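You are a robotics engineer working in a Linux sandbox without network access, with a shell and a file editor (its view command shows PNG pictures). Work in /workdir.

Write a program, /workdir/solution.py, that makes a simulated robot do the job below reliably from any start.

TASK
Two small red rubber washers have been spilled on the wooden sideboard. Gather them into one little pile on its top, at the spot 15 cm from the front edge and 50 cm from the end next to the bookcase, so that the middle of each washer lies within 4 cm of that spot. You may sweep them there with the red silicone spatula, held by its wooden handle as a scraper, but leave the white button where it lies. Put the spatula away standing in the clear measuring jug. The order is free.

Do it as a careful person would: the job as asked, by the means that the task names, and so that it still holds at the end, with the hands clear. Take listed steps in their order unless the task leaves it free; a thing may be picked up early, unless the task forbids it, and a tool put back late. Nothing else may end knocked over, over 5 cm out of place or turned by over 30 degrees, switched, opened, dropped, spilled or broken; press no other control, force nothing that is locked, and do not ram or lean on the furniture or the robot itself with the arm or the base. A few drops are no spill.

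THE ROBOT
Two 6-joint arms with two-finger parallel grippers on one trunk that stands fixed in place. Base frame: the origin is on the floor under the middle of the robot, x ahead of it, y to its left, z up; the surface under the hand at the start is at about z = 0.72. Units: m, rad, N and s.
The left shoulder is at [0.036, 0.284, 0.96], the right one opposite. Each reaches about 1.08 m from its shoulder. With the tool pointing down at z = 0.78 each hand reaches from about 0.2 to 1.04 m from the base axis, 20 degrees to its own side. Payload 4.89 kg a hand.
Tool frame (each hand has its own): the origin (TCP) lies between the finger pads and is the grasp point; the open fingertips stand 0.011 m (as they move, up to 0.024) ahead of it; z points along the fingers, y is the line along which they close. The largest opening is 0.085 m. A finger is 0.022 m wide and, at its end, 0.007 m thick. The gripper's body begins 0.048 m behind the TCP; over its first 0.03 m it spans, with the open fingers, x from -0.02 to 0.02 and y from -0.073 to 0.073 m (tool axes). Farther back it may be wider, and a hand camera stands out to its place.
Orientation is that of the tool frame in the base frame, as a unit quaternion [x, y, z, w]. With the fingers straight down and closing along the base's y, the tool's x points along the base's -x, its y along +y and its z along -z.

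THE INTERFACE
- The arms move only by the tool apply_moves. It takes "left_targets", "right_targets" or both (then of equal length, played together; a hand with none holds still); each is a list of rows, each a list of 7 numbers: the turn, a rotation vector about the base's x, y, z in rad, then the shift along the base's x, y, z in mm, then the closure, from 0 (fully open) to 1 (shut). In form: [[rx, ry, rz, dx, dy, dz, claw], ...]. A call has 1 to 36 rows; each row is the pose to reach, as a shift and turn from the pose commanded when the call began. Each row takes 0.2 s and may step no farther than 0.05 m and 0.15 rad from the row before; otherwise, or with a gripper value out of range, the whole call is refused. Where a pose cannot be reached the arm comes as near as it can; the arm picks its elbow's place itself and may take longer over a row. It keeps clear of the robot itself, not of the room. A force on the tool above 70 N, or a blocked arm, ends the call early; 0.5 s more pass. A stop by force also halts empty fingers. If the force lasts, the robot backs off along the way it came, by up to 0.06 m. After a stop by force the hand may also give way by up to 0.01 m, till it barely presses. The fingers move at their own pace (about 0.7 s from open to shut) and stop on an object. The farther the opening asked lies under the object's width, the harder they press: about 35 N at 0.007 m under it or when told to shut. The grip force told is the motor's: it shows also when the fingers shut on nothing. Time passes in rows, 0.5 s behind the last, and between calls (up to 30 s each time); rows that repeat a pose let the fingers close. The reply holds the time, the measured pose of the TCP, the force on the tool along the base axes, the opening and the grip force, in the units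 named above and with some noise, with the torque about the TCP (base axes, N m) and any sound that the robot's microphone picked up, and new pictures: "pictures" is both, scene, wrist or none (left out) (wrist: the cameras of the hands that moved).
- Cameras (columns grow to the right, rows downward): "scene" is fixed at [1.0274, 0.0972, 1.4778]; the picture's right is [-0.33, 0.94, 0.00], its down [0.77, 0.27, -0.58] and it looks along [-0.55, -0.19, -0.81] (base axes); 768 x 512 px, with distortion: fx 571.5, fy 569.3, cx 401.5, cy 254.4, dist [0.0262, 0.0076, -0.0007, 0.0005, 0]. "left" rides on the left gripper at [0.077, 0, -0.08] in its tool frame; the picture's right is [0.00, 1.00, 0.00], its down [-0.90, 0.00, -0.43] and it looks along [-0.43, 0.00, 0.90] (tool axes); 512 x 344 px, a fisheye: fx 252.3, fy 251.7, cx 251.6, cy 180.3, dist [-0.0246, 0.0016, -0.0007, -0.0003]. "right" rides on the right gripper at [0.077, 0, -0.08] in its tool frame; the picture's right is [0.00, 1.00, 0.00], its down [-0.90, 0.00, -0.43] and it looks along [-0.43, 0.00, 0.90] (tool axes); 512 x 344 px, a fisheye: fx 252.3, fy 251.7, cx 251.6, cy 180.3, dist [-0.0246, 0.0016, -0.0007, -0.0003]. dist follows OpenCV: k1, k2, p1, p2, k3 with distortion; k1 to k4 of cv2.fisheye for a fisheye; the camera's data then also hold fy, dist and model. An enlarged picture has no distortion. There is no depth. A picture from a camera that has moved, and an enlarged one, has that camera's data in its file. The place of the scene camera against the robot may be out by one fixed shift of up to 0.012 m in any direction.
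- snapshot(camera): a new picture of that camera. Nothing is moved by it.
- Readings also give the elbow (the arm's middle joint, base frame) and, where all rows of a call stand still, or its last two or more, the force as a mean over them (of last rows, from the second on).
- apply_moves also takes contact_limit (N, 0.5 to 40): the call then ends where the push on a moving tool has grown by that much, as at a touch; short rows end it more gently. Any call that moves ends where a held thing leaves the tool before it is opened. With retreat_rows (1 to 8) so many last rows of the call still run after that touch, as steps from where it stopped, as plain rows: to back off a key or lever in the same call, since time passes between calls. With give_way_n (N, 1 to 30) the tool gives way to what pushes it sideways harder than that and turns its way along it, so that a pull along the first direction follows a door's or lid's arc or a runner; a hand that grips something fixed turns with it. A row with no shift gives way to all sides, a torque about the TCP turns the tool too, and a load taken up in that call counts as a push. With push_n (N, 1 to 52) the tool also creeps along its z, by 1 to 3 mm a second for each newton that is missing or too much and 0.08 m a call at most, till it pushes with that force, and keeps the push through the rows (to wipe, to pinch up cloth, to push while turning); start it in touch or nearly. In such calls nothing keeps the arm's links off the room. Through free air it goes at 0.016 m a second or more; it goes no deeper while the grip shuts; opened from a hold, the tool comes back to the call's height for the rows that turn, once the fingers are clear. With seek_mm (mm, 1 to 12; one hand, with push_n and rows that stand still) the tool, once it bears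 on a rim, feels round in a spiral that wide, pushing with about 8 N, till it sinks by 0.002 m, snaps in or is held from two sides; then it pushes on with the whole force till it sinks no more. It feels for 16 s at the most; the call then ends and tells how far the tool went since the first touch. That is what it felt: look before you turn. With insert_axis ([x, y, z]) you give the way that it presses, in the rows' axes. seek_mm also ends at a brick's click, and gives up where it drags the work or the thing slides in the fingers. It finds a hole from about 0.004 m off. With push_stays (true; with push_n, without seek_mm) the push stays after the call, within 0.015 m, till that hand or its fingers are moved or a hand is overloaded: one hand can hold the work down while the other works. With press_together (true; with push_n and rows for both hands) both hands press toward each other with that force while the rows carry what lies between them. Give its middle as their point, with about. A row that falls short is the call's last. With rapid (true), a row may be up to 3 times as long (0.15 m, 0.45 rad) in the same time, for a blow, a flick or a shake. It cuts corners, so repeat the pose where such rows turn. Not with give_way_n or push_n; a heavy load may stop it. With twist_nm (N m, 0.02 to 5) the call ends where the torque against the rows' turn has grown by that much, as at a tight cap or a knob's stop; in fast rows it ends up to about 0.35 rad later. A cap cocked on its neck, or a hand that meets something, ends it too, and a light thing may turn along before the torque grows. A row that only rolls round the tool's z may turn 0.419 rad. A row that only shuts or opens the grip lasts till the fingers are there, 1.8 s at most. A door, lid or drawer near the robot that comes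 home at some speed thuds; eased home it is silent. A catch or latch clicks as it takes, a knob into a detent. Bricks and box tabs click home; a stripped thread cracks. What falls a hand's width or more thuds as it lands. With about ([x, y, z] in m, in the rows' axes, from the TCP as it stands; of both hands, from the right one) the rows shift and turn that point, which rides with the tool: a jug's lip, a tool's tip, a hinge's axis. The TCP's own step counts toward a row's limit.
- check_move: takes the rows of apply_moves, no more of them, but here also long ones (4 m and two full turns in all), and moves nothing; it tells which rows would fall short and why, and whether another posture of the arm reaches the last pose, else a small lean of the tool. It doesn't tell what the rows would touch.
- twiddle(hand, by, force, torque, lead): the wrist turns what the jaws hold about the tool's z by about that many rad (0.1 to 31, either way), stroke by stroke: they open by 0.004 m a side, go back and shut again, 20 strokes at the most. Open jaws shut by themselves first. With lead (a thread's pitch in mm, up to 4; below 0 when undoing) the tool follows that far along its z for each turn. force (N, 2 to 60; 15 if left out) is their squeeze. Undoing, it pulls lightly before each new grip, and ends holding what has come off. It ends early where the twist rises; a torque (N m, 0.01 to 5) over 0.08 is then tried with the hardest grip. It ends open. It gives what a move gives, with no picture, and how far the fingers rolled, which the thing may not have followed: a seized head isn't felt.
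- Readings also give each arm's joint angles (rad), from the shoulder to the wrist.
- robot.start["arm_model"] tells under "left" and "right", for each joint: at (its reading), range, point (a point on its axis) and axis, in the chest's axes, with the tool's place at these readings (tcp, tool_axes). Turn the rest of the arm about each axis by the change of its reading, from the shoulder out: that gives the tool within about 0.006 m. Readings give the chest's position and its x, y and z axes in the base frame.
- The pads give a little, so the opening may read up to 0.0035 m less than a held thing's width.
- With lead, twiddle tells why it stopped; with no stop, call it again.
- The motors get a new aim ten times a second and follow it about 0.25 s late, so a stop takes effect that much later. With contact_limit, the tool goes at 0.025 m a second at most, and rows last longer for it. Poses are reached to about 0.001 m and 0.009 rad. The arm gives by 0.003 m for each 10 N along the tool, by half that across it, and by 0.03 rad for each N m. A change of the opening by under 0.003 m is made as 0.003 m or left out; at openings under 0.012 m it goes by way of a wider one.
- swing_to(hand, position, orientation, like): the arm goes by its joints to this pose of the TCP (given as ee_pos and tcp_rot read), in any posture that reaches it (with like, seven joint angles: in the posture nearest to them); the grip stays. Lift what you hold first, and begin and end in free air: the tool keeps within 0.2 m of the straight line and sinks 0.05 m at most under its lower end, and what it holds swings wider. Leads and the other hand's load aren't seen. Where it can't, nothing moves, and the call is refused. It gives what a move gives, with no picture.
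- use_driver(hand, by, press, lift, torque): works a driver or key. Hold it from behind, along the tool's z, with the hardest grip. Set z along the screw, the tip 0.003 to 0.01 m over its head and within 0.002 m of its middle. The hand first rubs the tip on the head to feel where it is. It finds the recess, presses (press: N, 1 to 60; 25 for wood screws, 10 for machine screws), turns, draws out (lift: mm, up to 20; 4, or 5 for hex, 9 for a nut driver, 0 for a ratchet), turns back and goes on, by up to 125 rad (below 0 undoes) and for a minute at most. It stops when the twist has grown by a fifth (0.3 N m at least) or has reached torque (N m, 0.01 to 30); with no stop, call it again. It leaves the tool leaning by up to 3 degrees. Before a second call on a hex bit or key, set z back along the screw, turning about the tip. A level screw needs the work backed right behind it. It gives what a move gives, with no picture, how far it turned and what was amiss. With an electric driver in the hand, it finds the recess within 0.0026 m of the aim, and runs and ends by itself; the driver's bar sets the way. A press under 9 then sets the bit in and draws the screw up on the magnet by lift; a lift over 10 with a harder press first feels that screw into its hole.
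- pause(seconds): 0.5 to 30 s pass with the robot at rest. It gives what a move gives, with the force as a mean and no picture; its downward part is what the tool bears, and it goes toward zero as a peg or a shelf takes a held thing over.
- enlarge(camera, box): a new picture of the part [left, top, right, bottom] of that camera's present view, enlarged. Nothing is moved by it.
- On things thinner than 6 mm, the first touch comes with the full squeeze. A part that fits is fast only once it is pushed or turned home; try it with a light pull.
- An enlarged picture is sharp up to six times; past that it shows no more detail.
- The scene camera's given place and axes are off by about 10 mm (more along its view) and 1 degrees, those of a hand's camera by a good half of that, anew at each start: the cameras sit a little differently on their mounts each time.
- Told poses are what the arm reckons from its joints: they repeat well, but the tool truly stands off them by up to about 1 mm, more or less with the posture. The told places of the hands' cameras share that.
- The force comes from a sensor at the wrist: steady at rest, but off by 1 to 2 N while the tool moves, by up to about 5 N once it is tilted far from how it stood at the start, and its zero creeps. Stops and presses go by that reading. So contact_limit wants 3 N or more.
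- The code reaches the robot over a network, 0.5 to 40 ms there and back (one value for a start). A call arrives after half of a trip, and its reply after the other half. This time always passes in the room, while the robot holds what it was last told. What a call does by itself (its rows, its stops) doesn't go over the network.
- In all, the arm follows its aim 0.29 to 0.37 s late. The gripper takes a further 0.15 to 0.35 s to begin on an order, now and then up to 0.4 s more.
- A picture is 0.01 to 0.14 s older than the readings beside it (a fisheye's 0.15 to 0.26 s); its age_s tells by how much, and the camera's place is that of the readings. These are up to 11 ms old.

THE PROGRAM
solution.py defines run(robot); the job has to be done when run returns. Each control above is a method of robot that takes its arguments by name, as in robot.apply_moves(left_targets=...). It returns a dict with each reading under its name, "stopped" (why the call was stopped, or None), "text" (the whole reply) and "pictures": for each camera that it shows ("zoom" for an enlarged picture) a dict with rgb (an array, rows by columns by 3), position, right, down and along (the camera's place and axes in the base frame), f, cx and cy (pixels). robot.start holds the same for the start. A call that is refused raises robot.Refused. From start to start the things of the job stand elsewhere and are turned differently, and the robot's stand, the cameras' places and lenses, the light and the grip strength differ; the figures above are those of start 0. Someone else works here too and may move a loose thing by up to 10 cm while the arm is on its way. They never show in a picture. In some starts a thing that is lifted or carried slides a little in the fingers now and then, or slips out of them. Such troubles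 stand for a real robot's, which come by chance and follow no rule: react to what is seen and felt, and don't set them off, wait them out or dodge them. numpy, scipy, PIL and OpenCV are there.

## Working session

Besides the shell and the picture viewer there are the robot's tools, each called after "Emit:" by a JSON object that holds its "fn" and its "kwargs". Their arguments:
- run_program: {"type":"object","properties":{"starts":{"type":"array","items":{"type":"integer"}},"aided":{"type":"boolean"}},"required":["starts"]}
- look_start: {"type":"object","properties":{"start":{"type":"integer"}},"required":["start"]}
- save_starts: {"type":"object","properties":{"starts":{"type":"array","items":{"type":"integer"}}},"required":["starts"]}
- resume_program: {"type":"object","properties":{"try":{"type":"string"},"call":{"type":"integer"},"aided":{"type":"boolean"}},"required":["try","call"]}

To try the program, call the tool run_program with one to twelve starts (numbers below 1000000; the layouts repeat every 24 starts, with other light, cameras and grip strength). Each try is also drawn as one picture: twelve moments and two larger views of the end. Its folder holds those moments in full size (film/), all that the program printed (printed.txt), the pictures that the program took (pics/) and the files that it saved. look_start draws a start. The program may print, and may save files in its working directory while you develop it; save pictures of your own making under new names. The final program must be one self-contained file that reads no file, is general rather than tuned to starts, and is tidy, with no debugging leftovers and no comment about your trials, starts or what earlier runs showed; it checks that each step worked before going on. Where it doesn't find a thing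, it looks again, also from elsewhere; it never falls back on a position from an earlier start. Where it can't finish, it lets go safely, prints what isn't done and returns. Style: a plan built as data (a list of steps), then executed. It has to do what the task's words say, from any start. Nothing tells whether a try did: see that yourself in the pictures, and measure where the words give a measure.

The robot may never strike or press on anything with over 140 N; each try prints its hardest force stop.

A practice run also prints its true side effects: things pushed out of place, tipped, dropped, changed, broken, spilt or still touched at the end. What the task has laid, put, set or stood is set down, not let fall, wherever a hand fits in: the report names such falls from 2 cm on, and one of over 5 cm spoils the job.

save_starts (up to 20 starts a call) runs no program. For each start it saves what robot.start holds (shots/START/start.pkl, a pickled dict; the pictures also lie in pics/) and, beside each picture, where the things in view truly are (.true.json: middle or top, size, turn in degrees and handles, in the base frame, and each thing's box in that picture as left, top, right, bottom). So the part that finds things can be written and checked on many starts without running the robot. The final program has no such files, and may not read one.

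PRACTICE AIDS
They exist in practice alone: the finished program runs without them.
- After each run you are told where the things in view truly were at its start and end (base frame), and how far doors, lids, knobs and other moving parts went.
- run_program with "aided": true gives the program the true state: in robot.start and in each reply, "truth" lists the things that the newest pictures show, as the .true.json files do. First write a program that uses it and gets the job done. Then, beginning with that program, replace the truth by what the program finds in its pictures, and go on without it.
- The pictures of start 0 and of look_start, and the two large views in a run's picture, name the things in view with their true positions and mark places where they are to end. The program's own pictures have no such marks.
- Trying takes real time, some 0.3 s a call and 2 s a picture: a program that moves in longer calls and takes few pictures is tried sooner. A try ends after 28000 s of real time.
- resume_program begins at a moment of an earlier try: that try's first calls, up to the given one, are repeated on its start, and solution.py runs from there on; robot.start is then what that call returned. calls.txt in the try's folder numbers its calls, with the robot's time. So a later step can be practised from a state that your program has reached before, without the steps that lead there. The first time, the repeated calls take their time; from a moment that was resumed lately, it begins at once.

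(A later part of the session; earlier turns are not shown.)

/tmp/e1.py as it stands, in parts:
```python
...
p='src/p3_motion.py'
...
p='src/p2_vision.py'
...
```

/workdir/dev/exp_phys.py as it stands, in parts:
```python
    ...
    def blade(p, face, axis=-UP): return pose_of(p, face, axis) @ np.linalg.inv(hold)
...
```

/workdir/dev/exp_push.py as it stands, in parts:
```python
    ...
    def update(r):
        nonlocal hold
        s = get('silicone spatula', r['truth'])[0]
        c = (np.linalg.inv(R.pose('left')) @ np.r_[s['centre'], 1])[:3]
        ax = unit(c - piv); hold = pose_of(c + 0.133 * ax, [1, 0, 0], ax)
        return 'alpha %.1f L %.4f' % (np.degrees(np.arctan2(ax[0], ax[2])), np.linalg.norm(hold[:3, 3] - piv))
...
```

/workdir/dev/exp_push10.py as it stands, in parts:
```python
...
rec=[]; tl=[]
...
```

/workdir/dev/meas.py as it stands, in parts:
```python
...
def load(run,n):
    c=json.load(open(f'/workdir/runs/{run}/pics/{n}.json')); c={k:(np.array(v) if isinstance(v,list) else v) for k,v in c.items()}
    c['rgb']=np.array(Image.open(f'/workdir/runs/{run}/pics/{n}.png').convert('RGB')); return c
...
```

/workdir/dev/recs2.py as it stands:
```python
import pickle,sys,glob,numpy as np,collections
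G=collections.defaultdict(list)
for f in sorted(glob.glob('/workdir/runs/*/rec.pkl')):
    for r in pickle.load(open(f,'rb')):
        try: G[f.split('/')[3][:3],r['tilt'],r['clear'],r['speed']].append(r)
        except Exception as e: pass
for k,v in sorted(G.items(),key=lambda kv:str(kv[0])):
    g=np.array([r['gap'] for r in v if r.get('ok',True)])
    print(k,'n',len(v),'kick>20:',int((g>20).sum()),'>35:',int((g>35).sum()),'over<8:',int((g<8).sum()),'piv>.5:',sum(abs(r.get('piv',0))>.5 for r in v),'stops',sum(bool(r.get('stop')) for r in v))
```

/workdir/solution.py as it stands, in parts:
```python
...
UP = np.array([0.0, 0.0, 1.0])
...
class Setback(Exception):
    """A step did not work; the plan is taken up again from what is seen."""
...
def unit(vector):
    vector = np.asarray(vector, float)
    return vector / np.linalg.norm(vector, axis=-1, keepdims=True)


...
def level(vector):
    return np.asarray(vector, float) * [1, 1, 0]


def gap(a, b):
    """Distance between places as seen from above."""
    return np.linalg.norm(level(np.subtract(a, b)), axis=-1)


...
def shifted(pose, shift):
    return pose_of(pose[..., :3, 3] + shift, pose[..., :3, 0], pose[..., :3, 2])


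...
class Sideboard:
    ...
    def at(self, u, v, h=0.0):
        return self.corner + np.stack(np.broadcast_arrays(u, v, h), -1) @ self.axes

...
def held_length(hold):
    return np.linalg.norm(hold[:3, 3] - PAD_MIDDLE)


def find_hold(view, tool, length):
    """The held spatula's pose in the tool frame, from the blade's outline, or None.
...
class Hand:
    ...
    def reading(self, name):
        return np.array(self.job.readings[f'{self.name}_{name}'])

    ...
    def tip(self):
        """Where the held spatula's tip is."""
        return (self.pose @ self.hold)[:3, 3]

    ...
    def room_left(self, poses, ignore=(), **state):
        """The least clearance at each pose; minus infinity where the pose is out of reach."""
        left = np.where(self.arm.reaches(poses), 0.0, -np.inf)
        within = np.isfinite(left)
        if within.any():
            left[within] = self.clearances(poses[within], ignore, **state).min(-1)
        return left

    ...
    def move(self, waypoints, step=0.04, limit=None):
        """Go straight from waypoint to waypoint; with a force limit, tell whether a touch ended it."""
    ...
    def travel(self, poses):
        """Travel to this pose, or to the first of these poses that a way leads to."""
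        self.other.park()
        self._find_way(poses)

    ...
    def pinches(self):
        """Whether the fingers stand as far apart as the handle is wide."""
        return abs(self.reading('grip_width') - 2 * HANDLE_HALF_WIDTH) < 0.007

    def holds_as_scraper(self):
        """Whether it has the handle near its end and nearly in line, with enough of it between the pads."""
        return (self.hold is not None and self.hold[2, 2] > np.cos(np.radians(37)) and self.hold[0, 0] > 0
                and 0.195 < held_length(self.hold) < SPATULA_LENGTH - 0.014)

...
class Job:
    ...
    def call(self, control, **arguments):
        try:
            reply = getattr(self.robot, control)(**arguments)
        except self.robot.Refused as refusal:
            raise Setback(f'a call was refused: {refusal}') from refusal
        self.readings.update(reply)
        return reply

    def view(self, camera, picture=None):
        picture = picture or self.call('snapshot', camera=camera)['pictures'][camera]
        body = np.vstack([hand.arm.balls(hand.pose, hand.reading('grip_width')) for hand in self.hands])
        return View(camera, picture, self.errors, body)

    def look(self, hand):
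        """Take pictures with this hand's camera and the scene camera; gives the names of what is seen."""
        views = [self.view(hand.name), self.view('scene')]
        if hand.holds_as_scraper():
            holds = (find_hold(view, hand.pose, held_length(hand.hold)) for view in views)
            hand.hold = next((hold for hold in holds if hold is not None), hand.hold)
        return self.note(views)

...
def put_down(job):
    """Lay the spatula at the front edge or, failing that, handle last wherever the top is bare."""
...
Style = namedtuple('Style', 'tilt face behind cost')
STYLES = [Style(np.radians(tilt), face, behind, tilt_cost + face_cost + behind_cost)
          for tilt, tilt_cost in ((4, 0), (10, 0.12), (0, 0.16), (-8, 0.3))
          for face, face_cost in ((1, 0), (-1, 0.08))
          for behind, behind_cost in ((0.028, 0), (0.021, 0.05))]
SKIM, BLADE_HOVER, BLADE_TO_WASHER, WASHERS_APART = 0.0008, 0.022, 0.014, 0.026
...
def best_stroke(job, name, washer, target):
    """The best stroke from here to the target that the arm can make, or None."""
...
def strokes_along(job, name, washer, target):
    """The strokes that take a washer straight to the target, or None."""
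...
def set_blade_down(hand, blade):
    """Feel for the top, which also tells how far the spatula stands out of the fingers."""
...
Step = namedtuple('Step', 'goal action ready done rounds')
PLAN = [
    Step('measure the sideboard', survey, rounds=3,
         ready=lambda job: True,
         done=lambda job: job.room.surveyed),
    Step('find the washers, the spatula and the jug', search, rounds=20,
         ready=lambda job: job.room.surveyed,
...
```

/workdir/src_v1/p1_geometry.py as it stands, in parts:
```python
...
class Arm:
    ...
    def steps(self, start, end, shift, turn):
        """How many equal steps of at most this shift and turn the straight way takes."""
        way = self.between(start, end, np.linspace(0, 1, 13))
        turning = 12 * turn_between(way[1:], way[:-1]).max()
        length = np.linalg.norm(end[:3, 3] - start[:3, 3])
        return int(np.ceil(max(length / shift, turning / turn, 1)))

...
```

Emit:
{"fn": "run_program", "kwargs": {"starts": [27,44,47,41], "aided": true}}

```text
start 27: the program ran to its end; ended at 581 s after 254 calls; force stops 0; side effects: bowl scraper is still touched; picture: runs/026_start27/film.png
truly, at the start (base frame, m): tap washer middle [0.364, -0.415, 0.722], turned -102.0 degrees; teak sideboard top top [0.971, 0.019, 0.72], turned -135.0 degrees; tap washer middle [0.626, -0.173, 0.722], turned -67.0 degrees; silicone spatula middle [0.737, -0.072, 0.726], turned 133.0 degrees; water jug top [1.051, 0.141, 0.724], turned -151.0 degrees; metronome rod middle [0.486, -0.373, 0.855], turned to 0.0 degrees (shut -32.0, open 32.0); metronome middle [0.53, -0.417, 0.825], turned -135.0 degrees; coat button middle [0.667, -0.393, 0.722], turned 45.0 degrees; metronome catch middle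 [0.481, -0.368, 0.782], slid to 0.0 (shut 0.0, open 0.04); top teak sideboard drawer middle [0.551, -0.306, 0.597], slid to 0.0 (shut 0.0, open 0.338)
truly, at the end (base frame, m): tap washer middle [0.364, -0.415, 0.722], turned -102.0 degrees; teak sideboard top top [0.971, 0.019, 0.72], turned -135.0 degrees; tap washer middle [0.679, -0.119, 0.722], turned -34.0 degrees; silicone spatula middle [0.712, -0.085, 0.874], turned -126.0 degrees; water jug top [1.051, 0.141, 0.724], turned -151.0 degrees; metronome rod middle [0.486, -0.373, 0.855], turned to 0.0 degrees (shut -32.0, open 32.0); coat button middle [0.667, -0.393, 0.722], turned 45.0 degrees; metronome catch middle [0.481, -0.368, 0.782], slid to 0.0 (shut 0.0, open 0.04); measuring jug middle [1.038, 0.134, 0.792], turned -151.0 degrees; metronome middle [0.53, -0.417, 0.825], turned -135.0 degrees; book middle [0.338, -0.687, 1.216], turned -135.0 degrees
truly, parts that move: metronome rod turns from -32 (shut) to 32 (open) degrees: 0 at the start, 0 to 0 on the way, 0 at the end; metronome catch slides from 0 (shut) to 40 (open) mm: 0 at the start, 0 to 0 on the way, 0 at the end; top teak sideboard drawer slides from 0 (shut) to 338 (open) mm: 0 at the start, 0 to 0 on the way, 0 at the end; record player tone arm turns from 0 (shut) to 44 (open) degrees: 0 at the start, 0 to 0 on the way, 0 at the end; right teak sideboard door turns from 0 (shut) to 108 (open) degrees: 0 at the start, 0 to 0 on the way, 0 at the end; middle teak sideboard drawer slides from 0 (shut) to 338 (open) mm: 0 at the start, 0 to 0 on the way, 0 at the end; metronome key turns from 0 (shut) to 360 (open) degrees: 0 at the start, 0 to 0 on the way, 0 at the end
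Not done: the washers lie at the spot
Not done: the spatula stands in the jug
Not done: the hands are clear

start 44: the program ran to its end; ended at 612 s after 275 calls; force stops 0; side effects: bowl scraper is still touched; picture: runs/026_start44/film.png
truly, at the start (base frame, m): tap washer middle [0.505, -0.274, 0.722], turned -40.0 degrees; teak sideboard top top [0.971, 0.019, 0.72], turned -135.0 degrees; tap washer middle [0.683, -0.085, 0.722], turned -67.0 degrees; silicone spatula middle [0.782, -0.201, 0.726], turned -131.0 degrees; water jug top [1.049, 0.21, 0.724], turned 154.0 degrees; metronome rod middle [0.486, -0.373, 0.855], turned to 0.0 degrees (shut -32.0, open 32.0); metronome middle [0.53, -0.417, 0.825], turned -135.0 degrees; metronome catch middle [0.481, -0.368, 0.782], slid to 0.0 (shut 0.0, open 0.04); coat button middle [0.651, -0.41, 0.722], turned 45.0 degrees; top teak sideboard drawer middle [0.551, -0.306, 0.597], slid to 0.0 (shut 0.0, open 0.338)
truly, at the end (base frame, m): tap washer middle [0.505, -0.274, 0.722], turned -40.0 degrees; teak sideboard top top [0.971, 0.019, 0.72], turned -135.0 degrees; tap washer middle [0.736, -0.08, 0.722], turned 9.0 degrees; silicone spatula middle [0.702, -0.113, 0.874], turned 53.0 degrees; water jug top [1.049, 0.21, 0.724], turned 154.0 degrees; metronome rod middle [0.486, -0.373, 0.855], turned to 0.0 degrees (shut -32.0, open 32.0); metronome catch middle [0.481, -0.368, 0.782], slid to 0.0 (shut 0.0, open 0.04); coat button middle [0.651, -0.41, 0.722], turned 45.0 degrees; metronome middle [0.53, -0.417, 0.825], turned -135.0 degrees; top teak sideboard drawer middle [0.551, -0.306, 0.597], slid to 0.0 (shut 0.0, open 0.338); book middle [0.338, -0.687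, 1.216], turned -135.0 degrees
truly, parts that move: metronome rod turns from -32 (shut) to 32 (open) degrees: 0 at the start, 0 to 0 on the way, 0 at the end; metronome catch slides from 0 (shut) to 40 (open) mm: 0 at the start, 0 to 0 on the way, 0 at the end; top teak sideboard drawer slides from 0 (shut) to 338 (open) mm: 0 at the start, 0 to 0 on the way, 0 at the end; record player tone arm turns from 0 (shut) to 44 (open) degrees: 0 at the start, 0 to 0 on the way, 0 at the end; metronome key turns from 0 (shut) to 360 (open) degrees: 0 at the start, 0 to 0 on the way, 0 at the end; middle teak sideboard drawer slides from 0 (shut) to 338 (open) mm: 0 at the start, 0 to 0 on the way, 0 at the end
Not done: the washers lie at the spot
Not done: the spatula stands in the jug
Not done: the hands are clear

start 47: the program ran to its end; ended at 657 s after 297 calls; force stops 0; side effects: bowl scraper is still touched; picture: runs/026_start47/film.png
truly, at the start (base frame, m): tap washer middle [0.549, -0.229, 0.722], turned 45.0 degrees; teak sideboard top top [1.042, 0.09, 0.72], turned -135.0 degrees; tap washer middle [0.762, -0.016, 0.722], turned 45.0 degrees; silicone spatula middle [0.714, -0.093, 0.726], turned 130.0 degrees; water jug top [0.934, 0.153, 0.724], turned 34.0 degrees; metronome rod middle [0.557, -0.303, 0.855], turned to 0.0 degrees (shut -32.0, open 32.0); metronome middle [0.601, -0.347, 0.825], turned -135.0 degrees; metronome catch middle [0.551, -0.297, 0.782], slid to 0.0 (shut 0.0, open 0.04); coat button middle [0.747, -0.313, 0.722], turned 45.0 degrees; metronome key middle [0.547, -0.401, 0.75], turned to 0.0 degrees (shut 0.0, open 360.0); top teak sideboard drawer middle [0.622, -0.236, 0.597], slid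 to 0.0 (shut 0.0, open 0.338); measuring jug middle [0.946, 0.161, 0.792], turned 34.0 degrees
truly, at the end (base frame, m): tap washer middle [0.549, -0.229, 0.722], turned 45.0 degrees; teak sideboard top top [1.042, 0.09, 0.72], turned -135.0 degrees; tap washer middle [0.767, -0.024, 0.722], turned 61.0 degrees; silicone spatula middle [0.717, -0.101, 0.874], turned 59.0 degrees; water jug top [0.934, 0.153, 0.724], turned 34.0 degrees; metronome rod middle [0.557, -0.303, 0.855], turned to 0.0 degrees (shut -32.0, open 32.0); metronome catch middle [0.551, -0.297, 0.782], slid to 0.0 (shut 0.0, open 0.04); metronome middle [0.601, -0.347, 0.825], turned -135.0 degrees; coat button middle [0.747, -0.313, 0.722], turned 45.0 degrees; book middle [0.434, -0.602, 1.221], turned -135.0 degrees; book middle [0.409, -0.616, 1.216], turned -135.0 degrees; book middle [0.399, -0.639, 1.215], turned -135.0 degrees; top teak sideboard drawer middle [0.622, -0.236, 0.597], slid to 0.0 (shut 0.0, open 0.338); measuring jug middle [0.946, 0.161, 0.792], turned 34.0 degrees; book middle [0.381, -0.65, 1.219], turned -135.0 degrees; book middle [0.368, -0.67, 1.21], turned -135.0 degrees
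truly, parts that move: metronome rod turns from -32 (shut) to 32 (open) degrees: 0 at the start, 0 to 0 on the way, 0 at the end; metronome catch slides from 0 (shut) to 40 (open) mm: 0 at the start, 0 to 0 on the way, 0 at the end; metronome key turns from 0 (shut) to 360 (open) degrees: 0 at the start, 0 to 0 on the way, 0 at the end; top teak sideboard drawer slides from 0 (shut) to 338 (open) mm: 0 at the start, 0 to 0 on the way, 0 at the end; middle teak sideboard drawer slides from 0 (shut) to 338 (open) mm: 0 at the start, 0 to 0 on the way, 0 at the end
Not done: the washers lie at the spot
Not done: the spatula stands in the jug
Not done: the hands are clear

start 41: the program ran to its end; ended at 340 s after 166 calls; force stops 0; side effects: bowl scraper is still touched; picture: runs/026_start41/film.png
truly, at the start (base frame, m): tap washer middle [0.533, -0.233, 0.722], turned -46.0 degrees; teak sideboard top top [0.971, 0.019, 0.72], turned -135.0 degrees; tap washer middle [0.701, -0.054, 0.722], turned 162.0 degrees; silicone spatula middle [0.769, -0.014, 0.726], turned 132.0 degrees; water jug top [1.009, 0.058, 0.724], turned -152.0 degrees; metronome rod middle [0.486, -0.373, 0.855], turned to 0.0 degrees (shut -32.0, open 32.0); metronome middle [0.53, -0.417, 0.825], turned -135.0 degrees; coat button middle [0.704, -0.357, 0.722], turned 45.0 degrees; metronome catch middle [0.481, -0.368, 0.782], slid to 0.0 (shut 0.0, open 0.04); top teak sideboard drawer middle [0.551, -0.306, 0.597], slid to 0.0 (shut 0.0, open 0.338)
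truly, at the end (base frame, m): tap washer middle [0.533, -0.233, 0.722], turned -46.0 degrees; teak sideboard top top [0.971, 0.019, 0.72], turned -135.0 degrees; tap washer middle [0.712, -0.171, 0.722], turned -172.0 degrees; silicone spatula middle [0.743, -0.131, 0.873], turned -137.0 degrees; water jug top [1.009, 0.058, 0.724], turned -152.0 degrees; coat button middle [0.704, -0.357, 0.722], turned 45.0 degrees; measuring jug middle [0.996, 0.052, 0.792], turned -152.0 degrees; metronome rod middle [0.486, -0.373, 0.855], turned to 0.0 degrees (shut -32.0, open 32.0); metronome middle [0.53, -0.417, 0.825], turned -135.0 degrees; metronome catch middle [0.481, -0.368, 0.782], slid to 0.0 (shut 0.0, open 0.04); book middle [0.338, -0.687, 1.216], turned -135.0 degrees
truly, parts that move: metronome rod turns from -32 (shut) to 32 (open) degrees: 0 at the start, 0 to 0 on the way, 0 at the end; metronome catch slides from 0 (shut) to 40 (open) mm: 0 at the start, 0 to 0 on the way, 0 at the end; top teak sideboard drawer slides from 0 (shut) to 338 (open) mm: 0 at the start, 0 to 0 on the way, 0 at the end; record player tone arm turns from 0 (shut) to 44 (open) degrees: 0 at the start, 0 to 0 on the way, 0 at the end; right teak sideboard door turns from 0 (shut) to 108 (open) degrees: 0 at the start, 0 to 0 on the way, 0 at the end; metronome key turns from 0 (shut) to 360 (open) degrees: 0 at the start, 0 to 0 on the way, 0 at the end
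Trying to experiment: slip.
Trying to take the spatula by its handle: the spatula slipped out of the fingers.
no target
no target
no target
no target
no target
no target
no target
no target
no target
no target
no target
no target
no target
no target
no target
no target
no target
no target
no target
no target
no target
no target
no target
no target
no target
no target
no target
no target
no target
no target
no target
no target
no target
no target
no target
no target
no target
no target
no target
no target
no target
no target
no target
no target
no target
no target
no target
no target
no target
no target
no target
no target
no target
no target
Not done: the washers lie at the spot
Not done: the spatula stands in the jug
Not done: the hands are clear
```

```bash
cd /workdir; python dev/recs2.py | grep "'026'"; python - <<'E'
import pickle,numpy as np,collections
G=collections.defaultdict(list)
for s in (27,44,47,41):
    for r in pickle.load(open(f'/workdir/runs/026_start{s}/rec.pkl','rb')): G[r['clear'],r['tilt']].append(r)
for k,v in sorted(G.items()): print(k,'gap',' '.join(f"{r['gap']:.0f}" for r in v),'| piv mean %.2f'%np.mean([abs(r['piv']) for r in v]),'side %.1f'%np.mean([abs(r['side']) for r in v]),'tl',max(r['tl'] for r in v))
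E
```

```text
('026', 11, 'F', 25) n 21 kick>20: 7 >35: 0 over<8: 0 piv>.5: 9 stops 0
('026', 11, 'Z45', 25) n 20 kick>20: 5 >35: 0 over<8: 0 piv>.5: 10 stops 2
('026', 11, 'Z60', 25) n 20 kick>20: 6 >35: 0 over<8: 0 piv>.5: 13 stops 1
('026', 11, 'Z70', 25) n 20 kick>20: 7 >35: 1 over<8: 0 piv>.5: 10 stops 2
('026', 7, 'F', 25) n 20 kick>20: 8 >35: 0 over<8: 0 piv>.5: 6 stops 0
('026', 7, 'Z45', 25) n 21 kick>20: 6 >35: 0 over<8: 0 piv>.5: 11 stops 0
('026', 7, 'Z60', 25) n 20 kick>20: 7 >35: 0 over<8: 1 piv>.5: 14 stops 1
('026', 7, 'Z70', 25) n 20 kick>20: 6 >35: 0 over<8: 0 piv>.5: 15 stops 0
('F', 7) gap 29 33 21 18 25 25 20 17 21 17 19 17 17 16 19 21 17 20 17 15 | piv mean 0.48 side 1.6 tl 0
('F', 11) gap 17 17 17 31 23 15 14 16 17 18 16 23 21 17 18 15 18 23 21 17 21 | piv mean 0.75 side 2.4 tl 0
('Z45', 7) gap 25 16 21 24 15 16 20 19 17 16 16 17 17 16 18 19 15 17 22 15 22 | piv mean 0.51 side 2.4 tl 0
('Z45', 11) gap 16 16 22 21 16 17 27 17 15 16 18 15 19 15 18 14 25 21 16 14 | piv mean 0.73 side 1.7 tl 0
('Z60', 7) gap 18 19 18 18 26 21 15 21 19 16 15 19 19 28 15 22 21 25 -8 15 | piv mean 0.84 side 1.7 tl 0
('Z60', 11) gap 19 16 16 16 23 18 16 21 19 17 18 26 19 16 16 26 19 15 29 21 | piv mean 0.64 side 2.7 tl 0
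('Z70', 7) gap 27 27 17 35 16 27 17 22 17 16 15 16 18 17 15 18 17 20 21 15 | piv mean 0.91 side 2.3 tl 0
('Z70', 11) gap 23 16 22 25 18 17 15 19 16 15 18 14 17 13 24 15 17 60 21 25 | piv mean 0.57 side 3.2 tl 0
```

```bash
cd /workdir; python - <<'E'
exec(open('/workdir/dev/lib.py').read())
log=pickle.load(open('/workdir/runs/023_start53/log.pkl','rb'))
for i in (43,44,45,46):
    n,k,r=log[i]; print(i,n,r['stack'],r.get('stopped'),r.get('left_force'),r.get('left_wrist_torque'))
    for t in r.get('truth') or []:
        if t['name'] in('tap washer','silicone spatula'): print('   ',t)
E
ls runs/018* runs/017* | head -30; ls /tmp/*.png | head
```

```text
43 apply_moves ['sweep', 'set_blade_down', 'move'] stopped in row 15 (left hand): the force on the tool changed by as much as was asked; the commanded pose now lies on the row's line, as far along as the tool got [-0.8, 0.3, 0.4] [-0.06, -0.14, 0.01]
    {'name': 'tap washer', 'centre': [0.358, -0.393, 0.722], 'size': [0.024, 0.024, 0.004], 'yaw': 2.0, 'tilt': 0, 'foot_top_z': [0.72, 0.724]}
    {'name': 'tap washer', 'centre': [0.568, -0.187, 0.722], 'size': [0.024, 0.024, 0.004], 'yaw': 105.0, 'tilt': 0, 'foot_top_z': [0.72, 0.724]}
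    {'name': 'silicone spatula', 'centre': [0.532, -0.195, 0.853], 'size': [0.266, 0.054, 0.013], 'yaw': 17.0, 'tilt': 86, 'foot_top_z': [0.719, 0.986], 'handles': [[0.529, -0.196, 0.902]]}
44 apply_moves ['sweep', 'move'] None [-0.8, 0.9, -0.7] [-0.16, -0.13, 0.01]
    {'name': 'tap washer', 'centre': [0.358, -0.393, 0.722], 'size': [0.024, 0.024, 0.004], 'yaw': 2.0, 'tilt': 0, 'foot_top_z': [0.72, 0.724]}
    {'name': 'tap washer', 'centre': [0.635, -0.171, 0.722], 'size': [0.024, 0.024, 0.004], 'yaw': 107.0, 'tilt': 0, 'foot_top_z': [0.72, 0.724]}
    {'name': 'silicone spatula', 'centre': [0.6, -0.181, 0.854], 'size': [0.266, 0.054, 0.013], 'yaw': 18.0, 'tilt': 86, 'foot_top_z': [0.72, 0.987], 'handles': [[0.597, -0.182, 0.903]]}
45 snapshot ['sweep', 'look'] None None None
    {'name': 'tap washer', 'centre': [0.358, -0.393, 0.722], 'size': [0.024, 0.024, 0.004], 'yaw': 2.0, 'tilt': 0, 'foot_top_z': [0.72, 0.724]}
    {'name': 'tap washer', 'centre': [0.635, -0.171, 0.722], 'size': [0.024, 0.024, 0.004], 'yaw': 107.0, 'tilt': 0, 'foot_top_z': [0.72, 0.724]}
    {'name': 'silicone spatula', 'centre': [0.6, -0.181, 0.854], 'size': [0.266, 0.054, 0.013], 'yaw': 18.0, 'tilt': 86, 'foot_top_z': [0.72, 0.987], 'handles': [[0.597, -0.182, 0.903]]}
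46 snapshot ['sweep', 'look'] None None None
    {'name': 'tap washer', 'centre': [0.358, -0.393, 0.722], 'size': [0.024, 0.024, 0.004], 'yaw': 2.0, 'tilt': 0, 'foot_top_z': [0.72, 0.724]}
    {'name': 'tap washer', 'centre': [0.635, -0.171, 0.722], 'size': [0.024, 0.024, 0.004], 'yaw': 107.0, 'tilt': 0, 'foot_top_z': [0.72, 0.724]}
    {'name': 'silicone spatula', 'centre': [0.6, -0.181, 0.854], 'size': [0.266, 0.054, 0.013], 'yaw': 18.0, 'tilt': 86, 'foot_top_z': [0.72, 0.987], 'handles': [[0.597, -0.182, 0.903]]}
runs/017_start27:
calls.txt
film
film.png
printed.txt
solution.py

runs/018_start27:
calls.txt
film
film.png
pics
printed.txt
solution.py
/tmp/a.png
/tmp/b.png
/tmp/m0.png
/tmp/m1.png
```

```bash
cd /workdir; cat > dev/exp_push11.py <<'E'
import pickle
rec=[]
def experiment(job):
    hand,room=job.left,job.room; b=room.board
    name=min(room.washers,key=lambda n:gap(room.washers[n],room.spot))
    def note(tag,r,way):
        w=[t for t in r['truth'] if t['name']=='tap washer' and gap(t['centre'],room.washers[1-name])>.01]; s=[t for t in r['truth'] if t['name']=='silicone spatula']
        if w: room.washers[name]=np.array(w[0]['centre'])
        rec.append(dict(tag=tag,way=way,pose=hand.pose,hold=hand.hold,F=hand.reading('force'),T=hand.reading('wrist_torque'),w=w,s=s))
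    def step(d,tag,way,n=1):
        rows=[[0,0,0,*(1000*d*(k+1)/n),1] for k in range(n)]; r=job.call('apply_moves',left_targets=rows+rows[-1:]*3); note(tag,r,way)
        if not hand.pinches(): hand.hold=None; room.missing.add('spatula'); raise Setback('slip')
    try:
        for tilt,c,size in ((11,.7,2),(11,1.3,2),(11,.7,4),(4,.8,2),(11,.7,1)):
            STYLES[:]=[Style(np.radians(tilt),f,h,.1*(f<0)+.028-h) for f in(1,-1) for h in(.028,.021)]; w=room.washers[name]
            ends=sorted([b.at(u,v,.002) for u in(.33,.39,.45,.51,.57,.63,.69) for v in(.1,.14,.18,.22)],key=lambda t:-gap(t,w))
            target=next((t for t in ends if gap(t,w)>.07 and gap(t,room.washers[1-name])>.07 and strokes_along(job,name,w,t) and best_stroke(job,name,t,t+.08*unit(w-t))),None)
            way=unit(level(target-w)); st=strokes_along(job,name,w,target)[0]
            hand.travel(shifted(st.blade@np.linalg.inv(hand.hold),BLADE_HOVER*UP)); job.look(hand); step(0*UP,f'free {tilt} {c} {size}',way)
            set_blade_down(hand,st.blade); step(0*UP,'touch',way)
            for k in range(7): step(.0002*UP,'lift',way)
            step((c-1.4)/1000*UP+.008*way,'approach',way,2); job.look(hand)
            for k in range(22): step(size/1000*way,'push',way)
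            hand.move(shifted(hand.pose,np.array([0.002,BLADE_HOVER])[:,None]*UP-0.008*way),0.012); job.look(hand)
    finally:
        pickle.dump(rec,open('steps.pkl','wb'))
PLAN.insert(3,Step('experiment',experiment,rounds=1,ready=lambda job:job.left.holds_as_scraper(),done=lambda job:False))
del PLAN[4:]
PLAN[2]=PLAN[2]._replace(ready=lambda job:job.rounds[experiment]<1 and not job.room.missing&{'spatula','jug'})
E
cat src/p*.py dev/exp_push11.py > solution.py; python -c "exec(open('solution.py').read())"
```

```text
(no output)
```

Emit:
{"fn": "run_program", "kwargs": {"starts": [27,44], "aided": true}}

```text
start 27: the program ran to its end; ended at 360 s after 245 calls; force stops 0; side effects: bowl scraper is still touched; picture: runs/027_start27/film.png
truly, at the start (base frame, m): tap washer middle [0.364, -0.415, 0.722], turned -102.0 degrees; teak sideboard top top [0.971, 0.019, 0.72], turned -135.0 degrees; tap washer middle [0.626, -0.173, 0.722], turned -67.0 degrees; silicone spatula middle [0.737, -0.072, 0.726], turned 133.0 degrees; water jug top [1.051, 0.141, 0.724], turned -151.0 degrees; metronome rod middle [0.486, -0.373, 0.855], turned to 0.0 degrees (shut -32.0, open 32.0); metronome middle [0.53, -0.417, 0.825], turned -135.0 degrees; coat button middle [0.667, -0.393, 0.722], turned 45.0 degrees; metronome catch middle [0.481, -0.368, 0.782], slid to 0.0 (shut 0.0, open 0.04); top teak sideboard drawer middle [0.551, -0.306, 0.597], slid to 0.0 (shut 0.0, open 0.338)
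truly, at the end (base frame, m): tap washer middle [0.364, -0.415, 0.722], turned -102.0 degrees; teak sideboard top top [0.971, 0.019, 0.72], turned -135.0 degrees; tap washer middle [0.716, -0.088, 0.722], turned -70.0 degrees; silicone spatula middle [0.746, -0.052, 0.873], turned -126.0 degrees; water jug top [1.051, 0.141, 0.724], turned -151.0 degrees; measuring jug middle [1.038, 0.134, 0.792], turned -151.0 degrees; coat button middle [0.667, -0.393, 0.722], turned 45.0 degrees; book middle [0.338, -0.687, 1.216], turned -135.0 degrees; metronome rod middle [0.486, -0.373, 0.855], turned to 0.0 degrees (shut -32.0, open 32.0)
truly, parts that move: metronome rod turns from -32 (shut) to 32 (open) degrees: 0 at the start, 0 to 0 on the way, 0 at the end; metronome catch slides from 0 (shut) to 40 (open) mm: 0 at the start, 0 to 0 on the way, 0 at the end; top teak sideboard drawer slides from 0 (shut) to 338 (open) mm: 0 at the start, 0 to 0 on the way, 0 at the end; record player tone arm turns from 0 (shut) to 44 (open) degrees: 0 at the start, 0 to 0 on the way, 0 at the end; right teak sideboard door turns from 0 (shut) to 108 (open) degrees: 0 at the start, 0 to 0 on the way, 0 at the end; middle teak sideboard drawer slides from 0 (shut) to 338 (open) mm: 0 at the start, 0 to 0 on the way, 0 at the end; metronome key turns from 0 (shut) to 360 (open) degrees: 0 at the start, 0 to 0 on the way, 0 at the end
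Not done: the washers lie at the spot
Not done: the spatula stands in the jug
Not done: the hands are clear

start 44: the program ran to its end; ended at 368 s after 247 calls; force stops 0; side effects: bowl scraper is still touched; picture: runs/027_start44/film.png
truly, at the start (base frame, m): tap washer middle [0.505, -0.274, 0.722], turned -40.0 degrees; teak sideboard top top [0.971, 0.019, 0.72], turned -135.0 degrees; tap washer middle [0.683, -0.085, 0.722], turned -67.0 degrees; silicone spatula middle [0.782, -0.201, 0.726], turned -131.0 degrees; water jug top [1.049, 0.21, 0.724], turned 154.0 degrees; metronome rod middle [0.486, -0.373, 0.855], turned to 0.0 degrees (shut -32.0, open 32.0); metronome middle [0.53, -0.417, 0.825], turned -135.0 degrees; metronome catch middle [0.481, -0.368, 0.782], slid to 0.0 (shut 0.0, open 0.04); coat button middle [0.651, -0.41, 0.722], turned 45.0 degrees; top teak sideboard drawer middle [0.551, -0.306, 0.597], slid to 0.0 (shut 0.0, open 0.338)
truly, at the end (base frame, m): tap washer middle [0.505, -0.274, 0.722], turned -40.0 degrees; teak sideboard top top [0.971, 0.019, 0.72], turned -135.0 degrees; tap washer middle [0.72, -0.106, 0.722], turned -70.0 degrees; silicone spatula middle [0.752, -0.068, 0.874], turned -133.0 degrees; water jug top [1.049, 0.21, 0.724], turned 154.0 degrees; measuring jug middle [1.036, 0.216, 0.792], turned 154.0 degrees; metronome rod middle [0.486, -0.373, 0.855], turned to 0.0 degrees (shut -32.0, open 32.0); book middle [0.338, -0.687, 1.216], turned -135.0 degrees; coat button middle [0.651, -0.41, 0.722], turned 45.0 degrees
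truly, parts that move: metronome rod turns from -32 (shut) to 32 (open) degrees: 0 at the start, 0 to 0 on the way, 0 at the end; metronome catch slides from 0 (shut) to 40 (open) mm: 0 at the start, 0 to 0 on the way, 0 at the end; top teak sideboard drawer slides from 0 (shut) to 338 (open) mm: 0 at the start, 0 to 0 on the way, 0 at the end; record player tone arm turns from 0 (shut) to 44 (open) degrees: 0 at the start, 0 to 0 on the way, 0 at the end; metronome key turns from 0 (shut) to 360 (open) degrees: 0 at the start, 0 to 0 on the way, 0 at the end; middle teak sideboard drawer slides from 0 (shut) to 338 (open) mm: 0 at the start, 0 to 0 on the way, 0 at the end
Not done: the washers lie at the spot
Not done: the spatula stands in the jug
Not done: the hands are clear
```

```bash
cd /workdir; cat > dev/steps.py <<'E'
import pickle,sys,numpy as np
np.set_printoptions(legacy='1.25',suppress=True,linewidth=220)
R=pickle.load(open(f'/workdir/runs/{sys.argv[1]}/steps.pkl','rb')); blocks=[]
for r in R:
    if r['tag'].startswith('free'): blocks.append([])
    blocks[-1].append(r)
for B in blocks:
    f=B[0]; way=f['way']; H=B[1]['hold']; ac=np.cross([0,0,1],way); z0=(B[1]['pose']@H)[2,3]
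    row=lambda name,vals,fmt='%4.1f': print('  %-6s'%name,' '.join(fmt%v for v in vals))
    print(f['tag']); L=B[1:9]; P=B[9:]
    row('z',[1000*((r['pose']@H)[2,3]-z0) for r in L]); row('Fz',[(r['F']-f['F'])[2] for r in L])
    row('z',[1000*((r['pose']@H)[2,3]-z0) for r in P]); row('Fz',[(r['F']-f['F'])[2] for r in P]); row('Fw(T)',[(r['T']-f['T'])@ac/.225 for r in P])
    row('gap',[1000*(np.array(r['w'][0]['centre'])-(r['pose']@H)[:3,3])@way if r['w'] else np.nan for r in P],'%4.0f'); row('tilt',[r['w'][0]['tilt'] if r['w'] else np.nan for r in P],'%4.0f')
E
python dev/steps.py 027_start27; python dev/steps.py 027_start44
```

```text
free 11 0.7 2
  z       0.0  0.0  0.0  0.8  0.8  0.6  0.6  0.7
  Fz      0.4  0.2  0.4 -0.2 -0.2 -0.3 -0.3 -0.4
  z       0.6  0.5  0.3  1.0  0.7  0.8  0.6  0.3  0.6  0.3  0.3  0.3  1.1  0.7  0.3  0.1 -0.1  0.6  0.4  0.2  1.1  0.9  0.7
  Fz     -0.4  0.0 -0.3  0.0  0.1 -0.5 -0.3  0.2 -0.4 -0.1  0.1 -0.4 -0.2 -0.2 -0.2  0.0  0.1 -0.2 -0.1  0.1 -0.1 -0.3 -0.4
  Fw(T)   0.1 -0.0 -0.1 -0.2 -0.3 -0.1 -0.3 -0.2  0.1 -0.3 -0.1  0.1 -0.1 -0.2  0.1 -0.1  0.2  0.1 -0.4 -0.4 -0.3 -0.1  0.1
  gap      21   18   16   14   14   13   14   14   15   15   15   14   14   15   14   15   15   15   14   15   14   14   15
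  tilt      0    0    0    0    0    0    0    0    0    0    0    0    0    0    0    0    0    0    0    0    0    0    0
free 11 1.3 2
  z       0.0  0.0  0.0  0.7  0.7  0.7  0.7  1.8
  Fz      1.2  1.2  1.3  0.9  0.6  0.5  1.0  0.5
  z       1.6  1.2  1.3  1.0  0.9  1.8  1.1  1.1  1.0  1.6  1.6  1.1  1.0  0.8  1.0  1.1  0.8  1.3  1.2  0.9  1.5  1.4  1.0
  Fz      0.0  0.3  0.3  0.3  0.0  0.0  0.2  0.5  0.0  0.1  0.6  0.8  0.9  0.7  0.7 -0.2  0.6  0.5  0.4  0.5  0.2  0.0  0.4
  Fw(T)  -0.1 -0.2 -0.4 -0.3 -0.4  0.0 -0.1 -0.3 -0.3 -0.5 -0.2 -0.1 -0.3 -0.2 -0.1  0.0 -0.3 -0.3 -0.3 -0.0 -0.2 -0.3 -0.3
  gap      21   19   17   15   14   14   14   17   16   14   35   33   31   29   27   25   23   22   19   17   16   13   28
  tilt      0    0    0    0    0    0    0    0    0    0    0    0    0    0    0    0    0    0    0    0    0    0    0
free 11 0.7 4
  z       0.0  0.0  0.0  0.9  0.9  0.9  0.9  1.5
  Fz      1.4  1.2  0.8  0.8  0.5  0.7  0.6  0.8
  z       0.1  1.2  0.8  0.3  0.2  0.4  0.6  0.4  0.3  0.1  1.1  0.7  0.7  0.6  0.2  0.9  0.6  0.5  0.1  1.0  1.0  0.8  0.9
  Fz      0.5  0.1  0.2  0.4  0.5  0.3  0.3  0.4  0.0  0.7  0.2  0.6  0.7  0.4  0.5  0.1  0.2  0.0  0.3  0.4  0.5  0.5  0.0
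  Fw(T)  -0.8 -0.7 -0.4 -0.7 -0.6 -0.5 -0.7 -0.6 -0.2 -0.3 -0.5 -0.5 -0.3 -0.5 -0.4 -0.8 -0.3 -0.7 -0.7 -0.5 -0.4 -0.4 -0.4
  gap      21   17   20   16   20   16   20   16   20   16   18   18   14   19   15   16   20   16   19   15   19   15   19
  tilt      0    0    0    0    0    0    0    0    0    0    0    0    0    0    0    0    0    0    0    0    0    0    0
free 4 0.8 2
  z       0.0  0.0  0.0  0.9  0.8  0.8  0.8  0.8
  Fz      0.8  0.1  0.3 -0.1 -0.3  0.0  0.2  0.0
  z       0.6  0.4  0.7  0.5  0.1  1.2  0.9  0.7  0.6  0.1  0.1  0.8  0.8  0.4  0.3  0.9  0.8  0.5  0.4  0.8  0.7  0.5  0.3
  Fz      0.0 -0.1 -0.1  0.5  0.3  0.2 -0.1  0.2  0.1  0.2  0.5 -0.3  0.1 -0.2  0.4  0.1 -0.3  0.0  0.2  0.5 -0.4 -0.2  0.1
  Fw(T)  -0.5 -0.8 -0.4 -0.7 -0.6 -0.4 -0.3 -0.7 -0.5 -0.6 -0.8 -0.5 -0.4 -0.5 -0.6 -0.5 -0.6 -0.5 -0.3 -0.6 -0.5 -0.4 -0.7
  gap      20   17   15   14   16   15   14   14   13   27   24   23   21   19   17   14   12   11   11   18   16   14   12
  tilt      0    0    0    0    0    0    0    0    0    0    0    0    0    0    0    0    0    0    0    0    0    0    0
free 11 0.7 1
  z       0.0 -0.0 -0.0  0.6  0.6  0.6  0.6  1.1
  Fz      1.0  0.9  0.8  0.3  0.1 -0.1  0.0  0.4
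  z       0.5  0.2  0.0  0.8  0.6  0.2  0.0 -0.2  0.7  0.6  0.3  0.2  0.8  0.4  0.4  0.2 -0.3  0.4  0.0  0.4  0.1 -0.1  0.7
  Fz      0.3  0.2  0.0  0.3  0.2  0.3  0.3  0.1  0.1  0.3  0.2  0.3  0.1  0.1  0.5  0.4  0.1  0.0  0.1  0.4  0.7  0.2  0.5
  Fw(T)  -0.2 -0.2 -0.2  0.1  0.3 -0.0  0.2  0.2 -0.1 -0.2 -0.2 -0.1 -0.5 -0.1 -0.2 -0.4 -0.3 -0.1 -0.3 -0.2 -0.5 -0.7 -0.2
  gap      19   18   17   16   15   14   13   14   14   14   14   14   14   14   13   14   13   14   13   14   13   13   13
  tilt      0    0    0    0    0    0    0    0    0    0    0    0    0    0    0    0    0    0    0    0    0    0    0
free 11 0.7 2
  z       0.0  0.0  0.0  0.7  0.7  0.7  0.7  0.6
  Fz      0.9  0.7  0.8  0.4  0.6  0.9  0.6  0.7
  z       0.3  0.2  0.2  1.0  0.6  0.5  0.3  0.1  0.9  0.8  0.5  0.6  0.1  0.2  0.8  0.7  0.4  0.2  0.4  1.1  0.7  0.6  0.4
  Fz     -0.6  0.3  0.8  0.8  0.5  1.0  1.1  0.6  0.0  0.4  0.5  1.0  0.8  0.1  0.2  0.8  0.2  0.2  0.7  0.8  0.5  0.3  0.5
  Fw(T)   0.2  0.0 -0.1 -0.2 -0.3 -0.4 -0.2 -0.6 -0.1 -0.5 -0.4 -0.4 -0.1 -0.1  0.1 -0.3  0.0  0.1  0.1 -0.2 -0.4 -0.0  0.2
  gap      19   17   16   14   15   14   14   15   14   14   15   14   14   56   54   52   51   49   46   45   43   41   39
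  tilt      0    0    0    0    0    0    0    0    0    0    0    0    0    0    0    0    0    0    0    0    0    0    0
free 11 1.3 2
  z       0.0  0.0  0.0  0.6  0.6  0.6  0.6  0.6
  Fz      0.5  0.8  0.7  0.2  0.1  0.2  0.3  0.3
  z       1.5  1.3  0.9  1.1  0.9  0.8  0.8  1.3  0.9  0.7  1.1  0.8  0.7  1.1  0.8  0.8  0.5  1.1  0.8  0.6  0.6  1.3  1.0
  Fz      0.3  0.5  0.5  0.4  0.1  0.7  0.7  0.4  0.0 -0.4 -0.4  0.0  0.0  0.5  0.6  0.0  0.4  0.1 -0.4 -0.3 -0.3 -0.5 -0.7
  Fw(T)  -0.0 -0.5 -0.2 -0.3 -0.3 -0.5 -0.6 -0.1 -0.3 -0.1  0.2  0.3  0.0 -0.2  0.3  0.4  0.0 -0.4 -0.3 -0.1 -0.0 -0.2 -0.2
  gap      18   17   15   14   19   17   14   21   19   17   15   18   16   14   16   14   17   15   22   20   17   15   19
  tilt      0    0    0    0    0    0    0    0    0    0    0    0    0    0    0    0    0    0    0    0    0    0    0
free 11 0.7 4
  z       0.0  0.0  0.0  0.8  0.8  0.8  0.8  0.8
  Fz      0.5  0.3  0.1 -0.3 -0.1 -0.4 -0.3 -0.3
  z       0.5  0.3  0.3  0.7  0.6  0.0 -0.1  0.7  0.4  0.3 -0.1  0.9  0.7  0.6  0.5  0.7  0.4 -0.1  0.6  0.5  0.5  0.2  0.3
  Fz     -0.2  0.1  0.5 -0.3 -0.1 -0.7 -0.3  0.5 -0.1 -0.8 -0.4 -0.2 -0.3  0.2  0.4  0.0  0.3 -0.4 -0.4 -0.2 -0.6  0.5  0.0
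  Fw(T)  -0.5 -0.7 -0.8 -0.5 -0.5 -0.7 -0.5 -0.4 -0.7 -0.2 -0.7 -0.6 -0.4 -0.5 -0.8 -0.5 -0.5 -0.8 -0.7 -0.5 -0.4 -0.8 -0.8
  gap      21   17   17   24   20   16   67   63   59   55   51   47   43   38   34   29   26   23   18   13   19   15   18
  tilt      0    0    0    0    0    0    0    0    0    0    0    0    0    0    0    0    0    0    0    0    0    0    0
free 4 0.8 2
  z       0.0  0.0  0.0  0.8  0.8  0.8  0.8  0.8
  Fz     -0.2  0.0  0.2 -0.7 -0.4 -0.4 -0.5 -0.4
  z       0.8  0.7  0.6  0.2  1.1  0.6  0.7  0.3  0.4  0.8  0.8  0.4  0.3  1.0  0.6  0.6  0.1  1.2  1.0  0.6  0.5  0.3  1.1
  Fz      0.2 -0.5  0.1  0.5 -0.1 -0.4 -0.5 -0.3  0.0 -0.2 -0.6 -0.4  0.0  0.0  0.4  0.5  0.0  0.2  0.6  0.1  0.7  0.8 -0.1
  Fw(T)  -0.5 -0.7 -0.3 -0.2 -0.1  0.0  0.2  0.0 -0.2 -0.3 -0.1 -0.0 -0.1 -0.1 -0.6 -0.1  0.1 -0.3 -0.2  0.0 -0.2 -0.4 -0.4
  gap      18   16   16   16   19   17   15   16   15   17   16   14   15   16   14   14   19   17   15   14   13   19   17
  tilt      0    0    0    0    0    0    0    0    0    0    0    0    0    0    0    0    0    0    0    0    0    0    0
free 11 0.7 1
  z       0.0  0.0  0.0  0.9  0.9  0.9  0.9  1.6
  Fz      0.3  0.4  0.1 -0.4  0.0 -0.4 -0.2  0.2
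  z       0.9  0.9  0.4  0.5  0.3  0.9  0.7  0.4  0.3  0.2  1.2  0.8  0.4  0.3  0.4  1.0  0.9  0.6  0.4  0.3  1.1  0.8  0.6
  Fz      0.0  0.3  0.0 -0.1 -0.2  0.0 -0.8 -0.4  0.0 -0.6 -0.4  0.3  0.1  0.3  0.6  0.6  0.6  0.3  0.5  0.5  0.6  0.5  0.9
  Fw(T)  -0.2 -0.1 -0.1 -0.2  0.3 -0.1 -0.1 -0.3 -0.3  0.1  0.2  0.0  0.0  0.3 -0.3  0.2 -0.5 -0.5 -0.3 -0.3 -0.5 -0.4 -0.4
  gap      20   19   18   17   16   16   16   17   15   18   17   17   17   16   15   17   16   15   15   15   15   15   17
  tilt      0    0    0    0    0    0    0    0    0    0    0    0    0    0    0    0    0    0    0    0    0    0    0
```

```bash
cd /workdir
cat > dev/exp_push12.py <<'E'
import pickle
COMBOS=[(t,c,v) for t in(11,4,-3) for c in(.7,1.1,1.5) for v in(25,12.5)]
rec=[]; rng=np.random.default_rng()
def experiment(job):
    hand,room=job.left,job.room; b=room.board; keep=list(STYLES)
    name=min(room.washers,key=lambda n:gap(room.washers[n],room.spot)); info={}
    def take(r,guess):
        w=[t for t in r['truth'] if t['name']=='tap washer' and gap(t['centre'],room.washers[1-name])>.01]
        if w: info.update(min(w,key=lambda t:gap(t['centre'],guess))); room.washers[name]=np.array(info['centre'])
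        return bool(w)
    def see():
        for cam in('left','scene'):
            r=job.call('snapshot',camera=cam)
            if cam=='left':
                H=find_hold(job.view('left',r['pictures']['left']),hand.pose,held_length(hand.hold)); hand.hold=hand.hold if H is None else H
            if take(r,room.washers[name]): return True
        return False
    try:
        for k in np.concatenate([rng.permutation(len(COMBOS)) for _ in range(4)]):
            tilt,c,v=COMBOS[k]; w=room.washers[name]
            if job.readings['clock']>800: return
            if not hand.holds_as_scraper(): STYLES[:]=keep; put_down(job); return
            STYLES[:]=[Style(np.radians(tilt),f,h,.1*(f<0)+.028-h) for f in(1,-1) for h in(.028,.021)]
            ends=sorted([b.at(u,v,.002) for u in(.33,.39,.45,.51,.57,.63) for v in(.11,.15,.19)],key=lambda t:-gap(t,w))
            target=next((t for t in ends if gap(t,w)>.07 and gap(t,room.washers[1-name])>.07 and strokes_along(job,name,w,t)),None)
            if target is None: continue
            way=unit(level(target-w)); st=strokes_along(job,name,w,target)[0]; across=np.cross(UP,way)
            hand.travel(shifted(st.blade@np.linalg.inv(hand.hold),BLADE_HOVER*UP)); see(); set_blade_down(hand,st.blade); z0=hand.tip[2]
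            a0=np.arctan2(hand.hold[0,2],hand.hold[2,2]); lift=c/1000*UP; pushes=[]
            for n in range(6):
                off=level(room.washers[name]-hand.tip); ahead=off@way-.015; before=dict(info)
                if gap(room.washers[name],target)<.02 or not -.008<ahead<.05 or abs(off@across)>.018: break
                side=(off@across)*across*(abs(off@across)>.005)
                if hand.room_left(shifted(hand.pose,(max(ahead,0)+.02)*way+.002*UP)[None],(0,1)).min()<-.005: break
                pre=[lift+min(ahead-.004,0)*way+side]*2 if n==0 or side.any() else []; x0=min(ahead-.004,0) if pre else 0
                xs=np.linspace(x0,max(ahead,0)+.02,int(np.ceil((max(ahead,0)+.02-x0)/(v*.0002)))+1)[1:]
                pts=np.array(pre+[lift+side+x*way for x in xs])[:36]; lift=0*UP
                r=job.call('apply_moves',left_targets=[[0,0,0,*(1000*p),1] for p in pts],contact_limit=4)
                if not hand.pinches(): hand.hold=None; room.missing.add('spatula'); raise Setback('slip')
                ok=take(r,hand.tip); off=level(room.washers[name]-hand.tip)
                pushes.append(dict(ok=ok,gap=1000*off@way,side=1000*off@across,z=1000*(hand.tip[2]-z0),stop=r['stopped'] or '',tl=info.get('tilt'),tl0=before.get('tilt'),dyaw=info.get('yaw',0)-before.get('yaw',0)))
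                if r['stopped'] or not ok: break
            hand.move(shifted(hand.pose,np.array([0.002,BLADE_HOVER])[:,None]*UP-0.008*way),0.012); see()
            rec.append(dict(tilt=tilt,clear=c,speed=v,face=st.style.face,pushes=pushes,tl=info.get('tilt'),piv=np.degrees(np.arctan2(hand.hold[0,2],hand.hold[2,2])-a0)))
    finally:
        STYLES[:]=keep; pickle.dump(rec,open('strokes.pkl','wb'))
PLAN.insert(3,Step('experiment',experiment,rounds=7,ready=lambda job:job.left.holds_as_scraper() and job.readings['clock']<800,done=lambda job:False))
del PLAN[4:]
PLAN[2]=PLAN[2]._replace(ready=lambda job:job.readings['clock']<750 and not job.room.missing&{'spatula','jug'})
E
cat src/p*.py dev/exp_push12.py > solution.py; python -c "exec(open('solution.py').read())"
cat > dev/strokes.py <<'E'
import pickle,sys,glob,numpy as np,collections
S=[s for f in sorted(glob.glob(f'/workdir/runs/{sys.argv[1]}*/strokes.pkl')) for s in pickle.load(open(f,'rb'))]
def show(keys):
    G=collections.defaultdict(list)
    for s in S: G[tuple(s[k] for k in keys)].append(s)
    for k,v in sorted(G.items()):
        P=[p for s in v for p in s['pushes'] if p['ok']]; g=np.array([p['gap'] for p in P]); n=max(len(P),1)
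        fl=sum(abs((p['tl'] or 0)-(p['tl0'] or 0))>40 for p in P)
        print(dict(zip(keys,k)),'n',len(P),'>21: %2.0f%%'%(100*(g>21).sum()/n),'>28:',(g>28).sum(),'>38:',(g>38).sum(),'<9:',(g<9).sum(),'yaw>15:',sum(abs((p['dyaw']+180)%360-180)>15 for p in P),'stops',sum(bool(p['stop']) for p in P),'piv %.1f'%np.mean([abs(s['piv']) for s in v]),'FLIPS',fl)
for keys in sys.argv[2:]: show(keys.split(',')); print()
E
```

```text
(no output)
```

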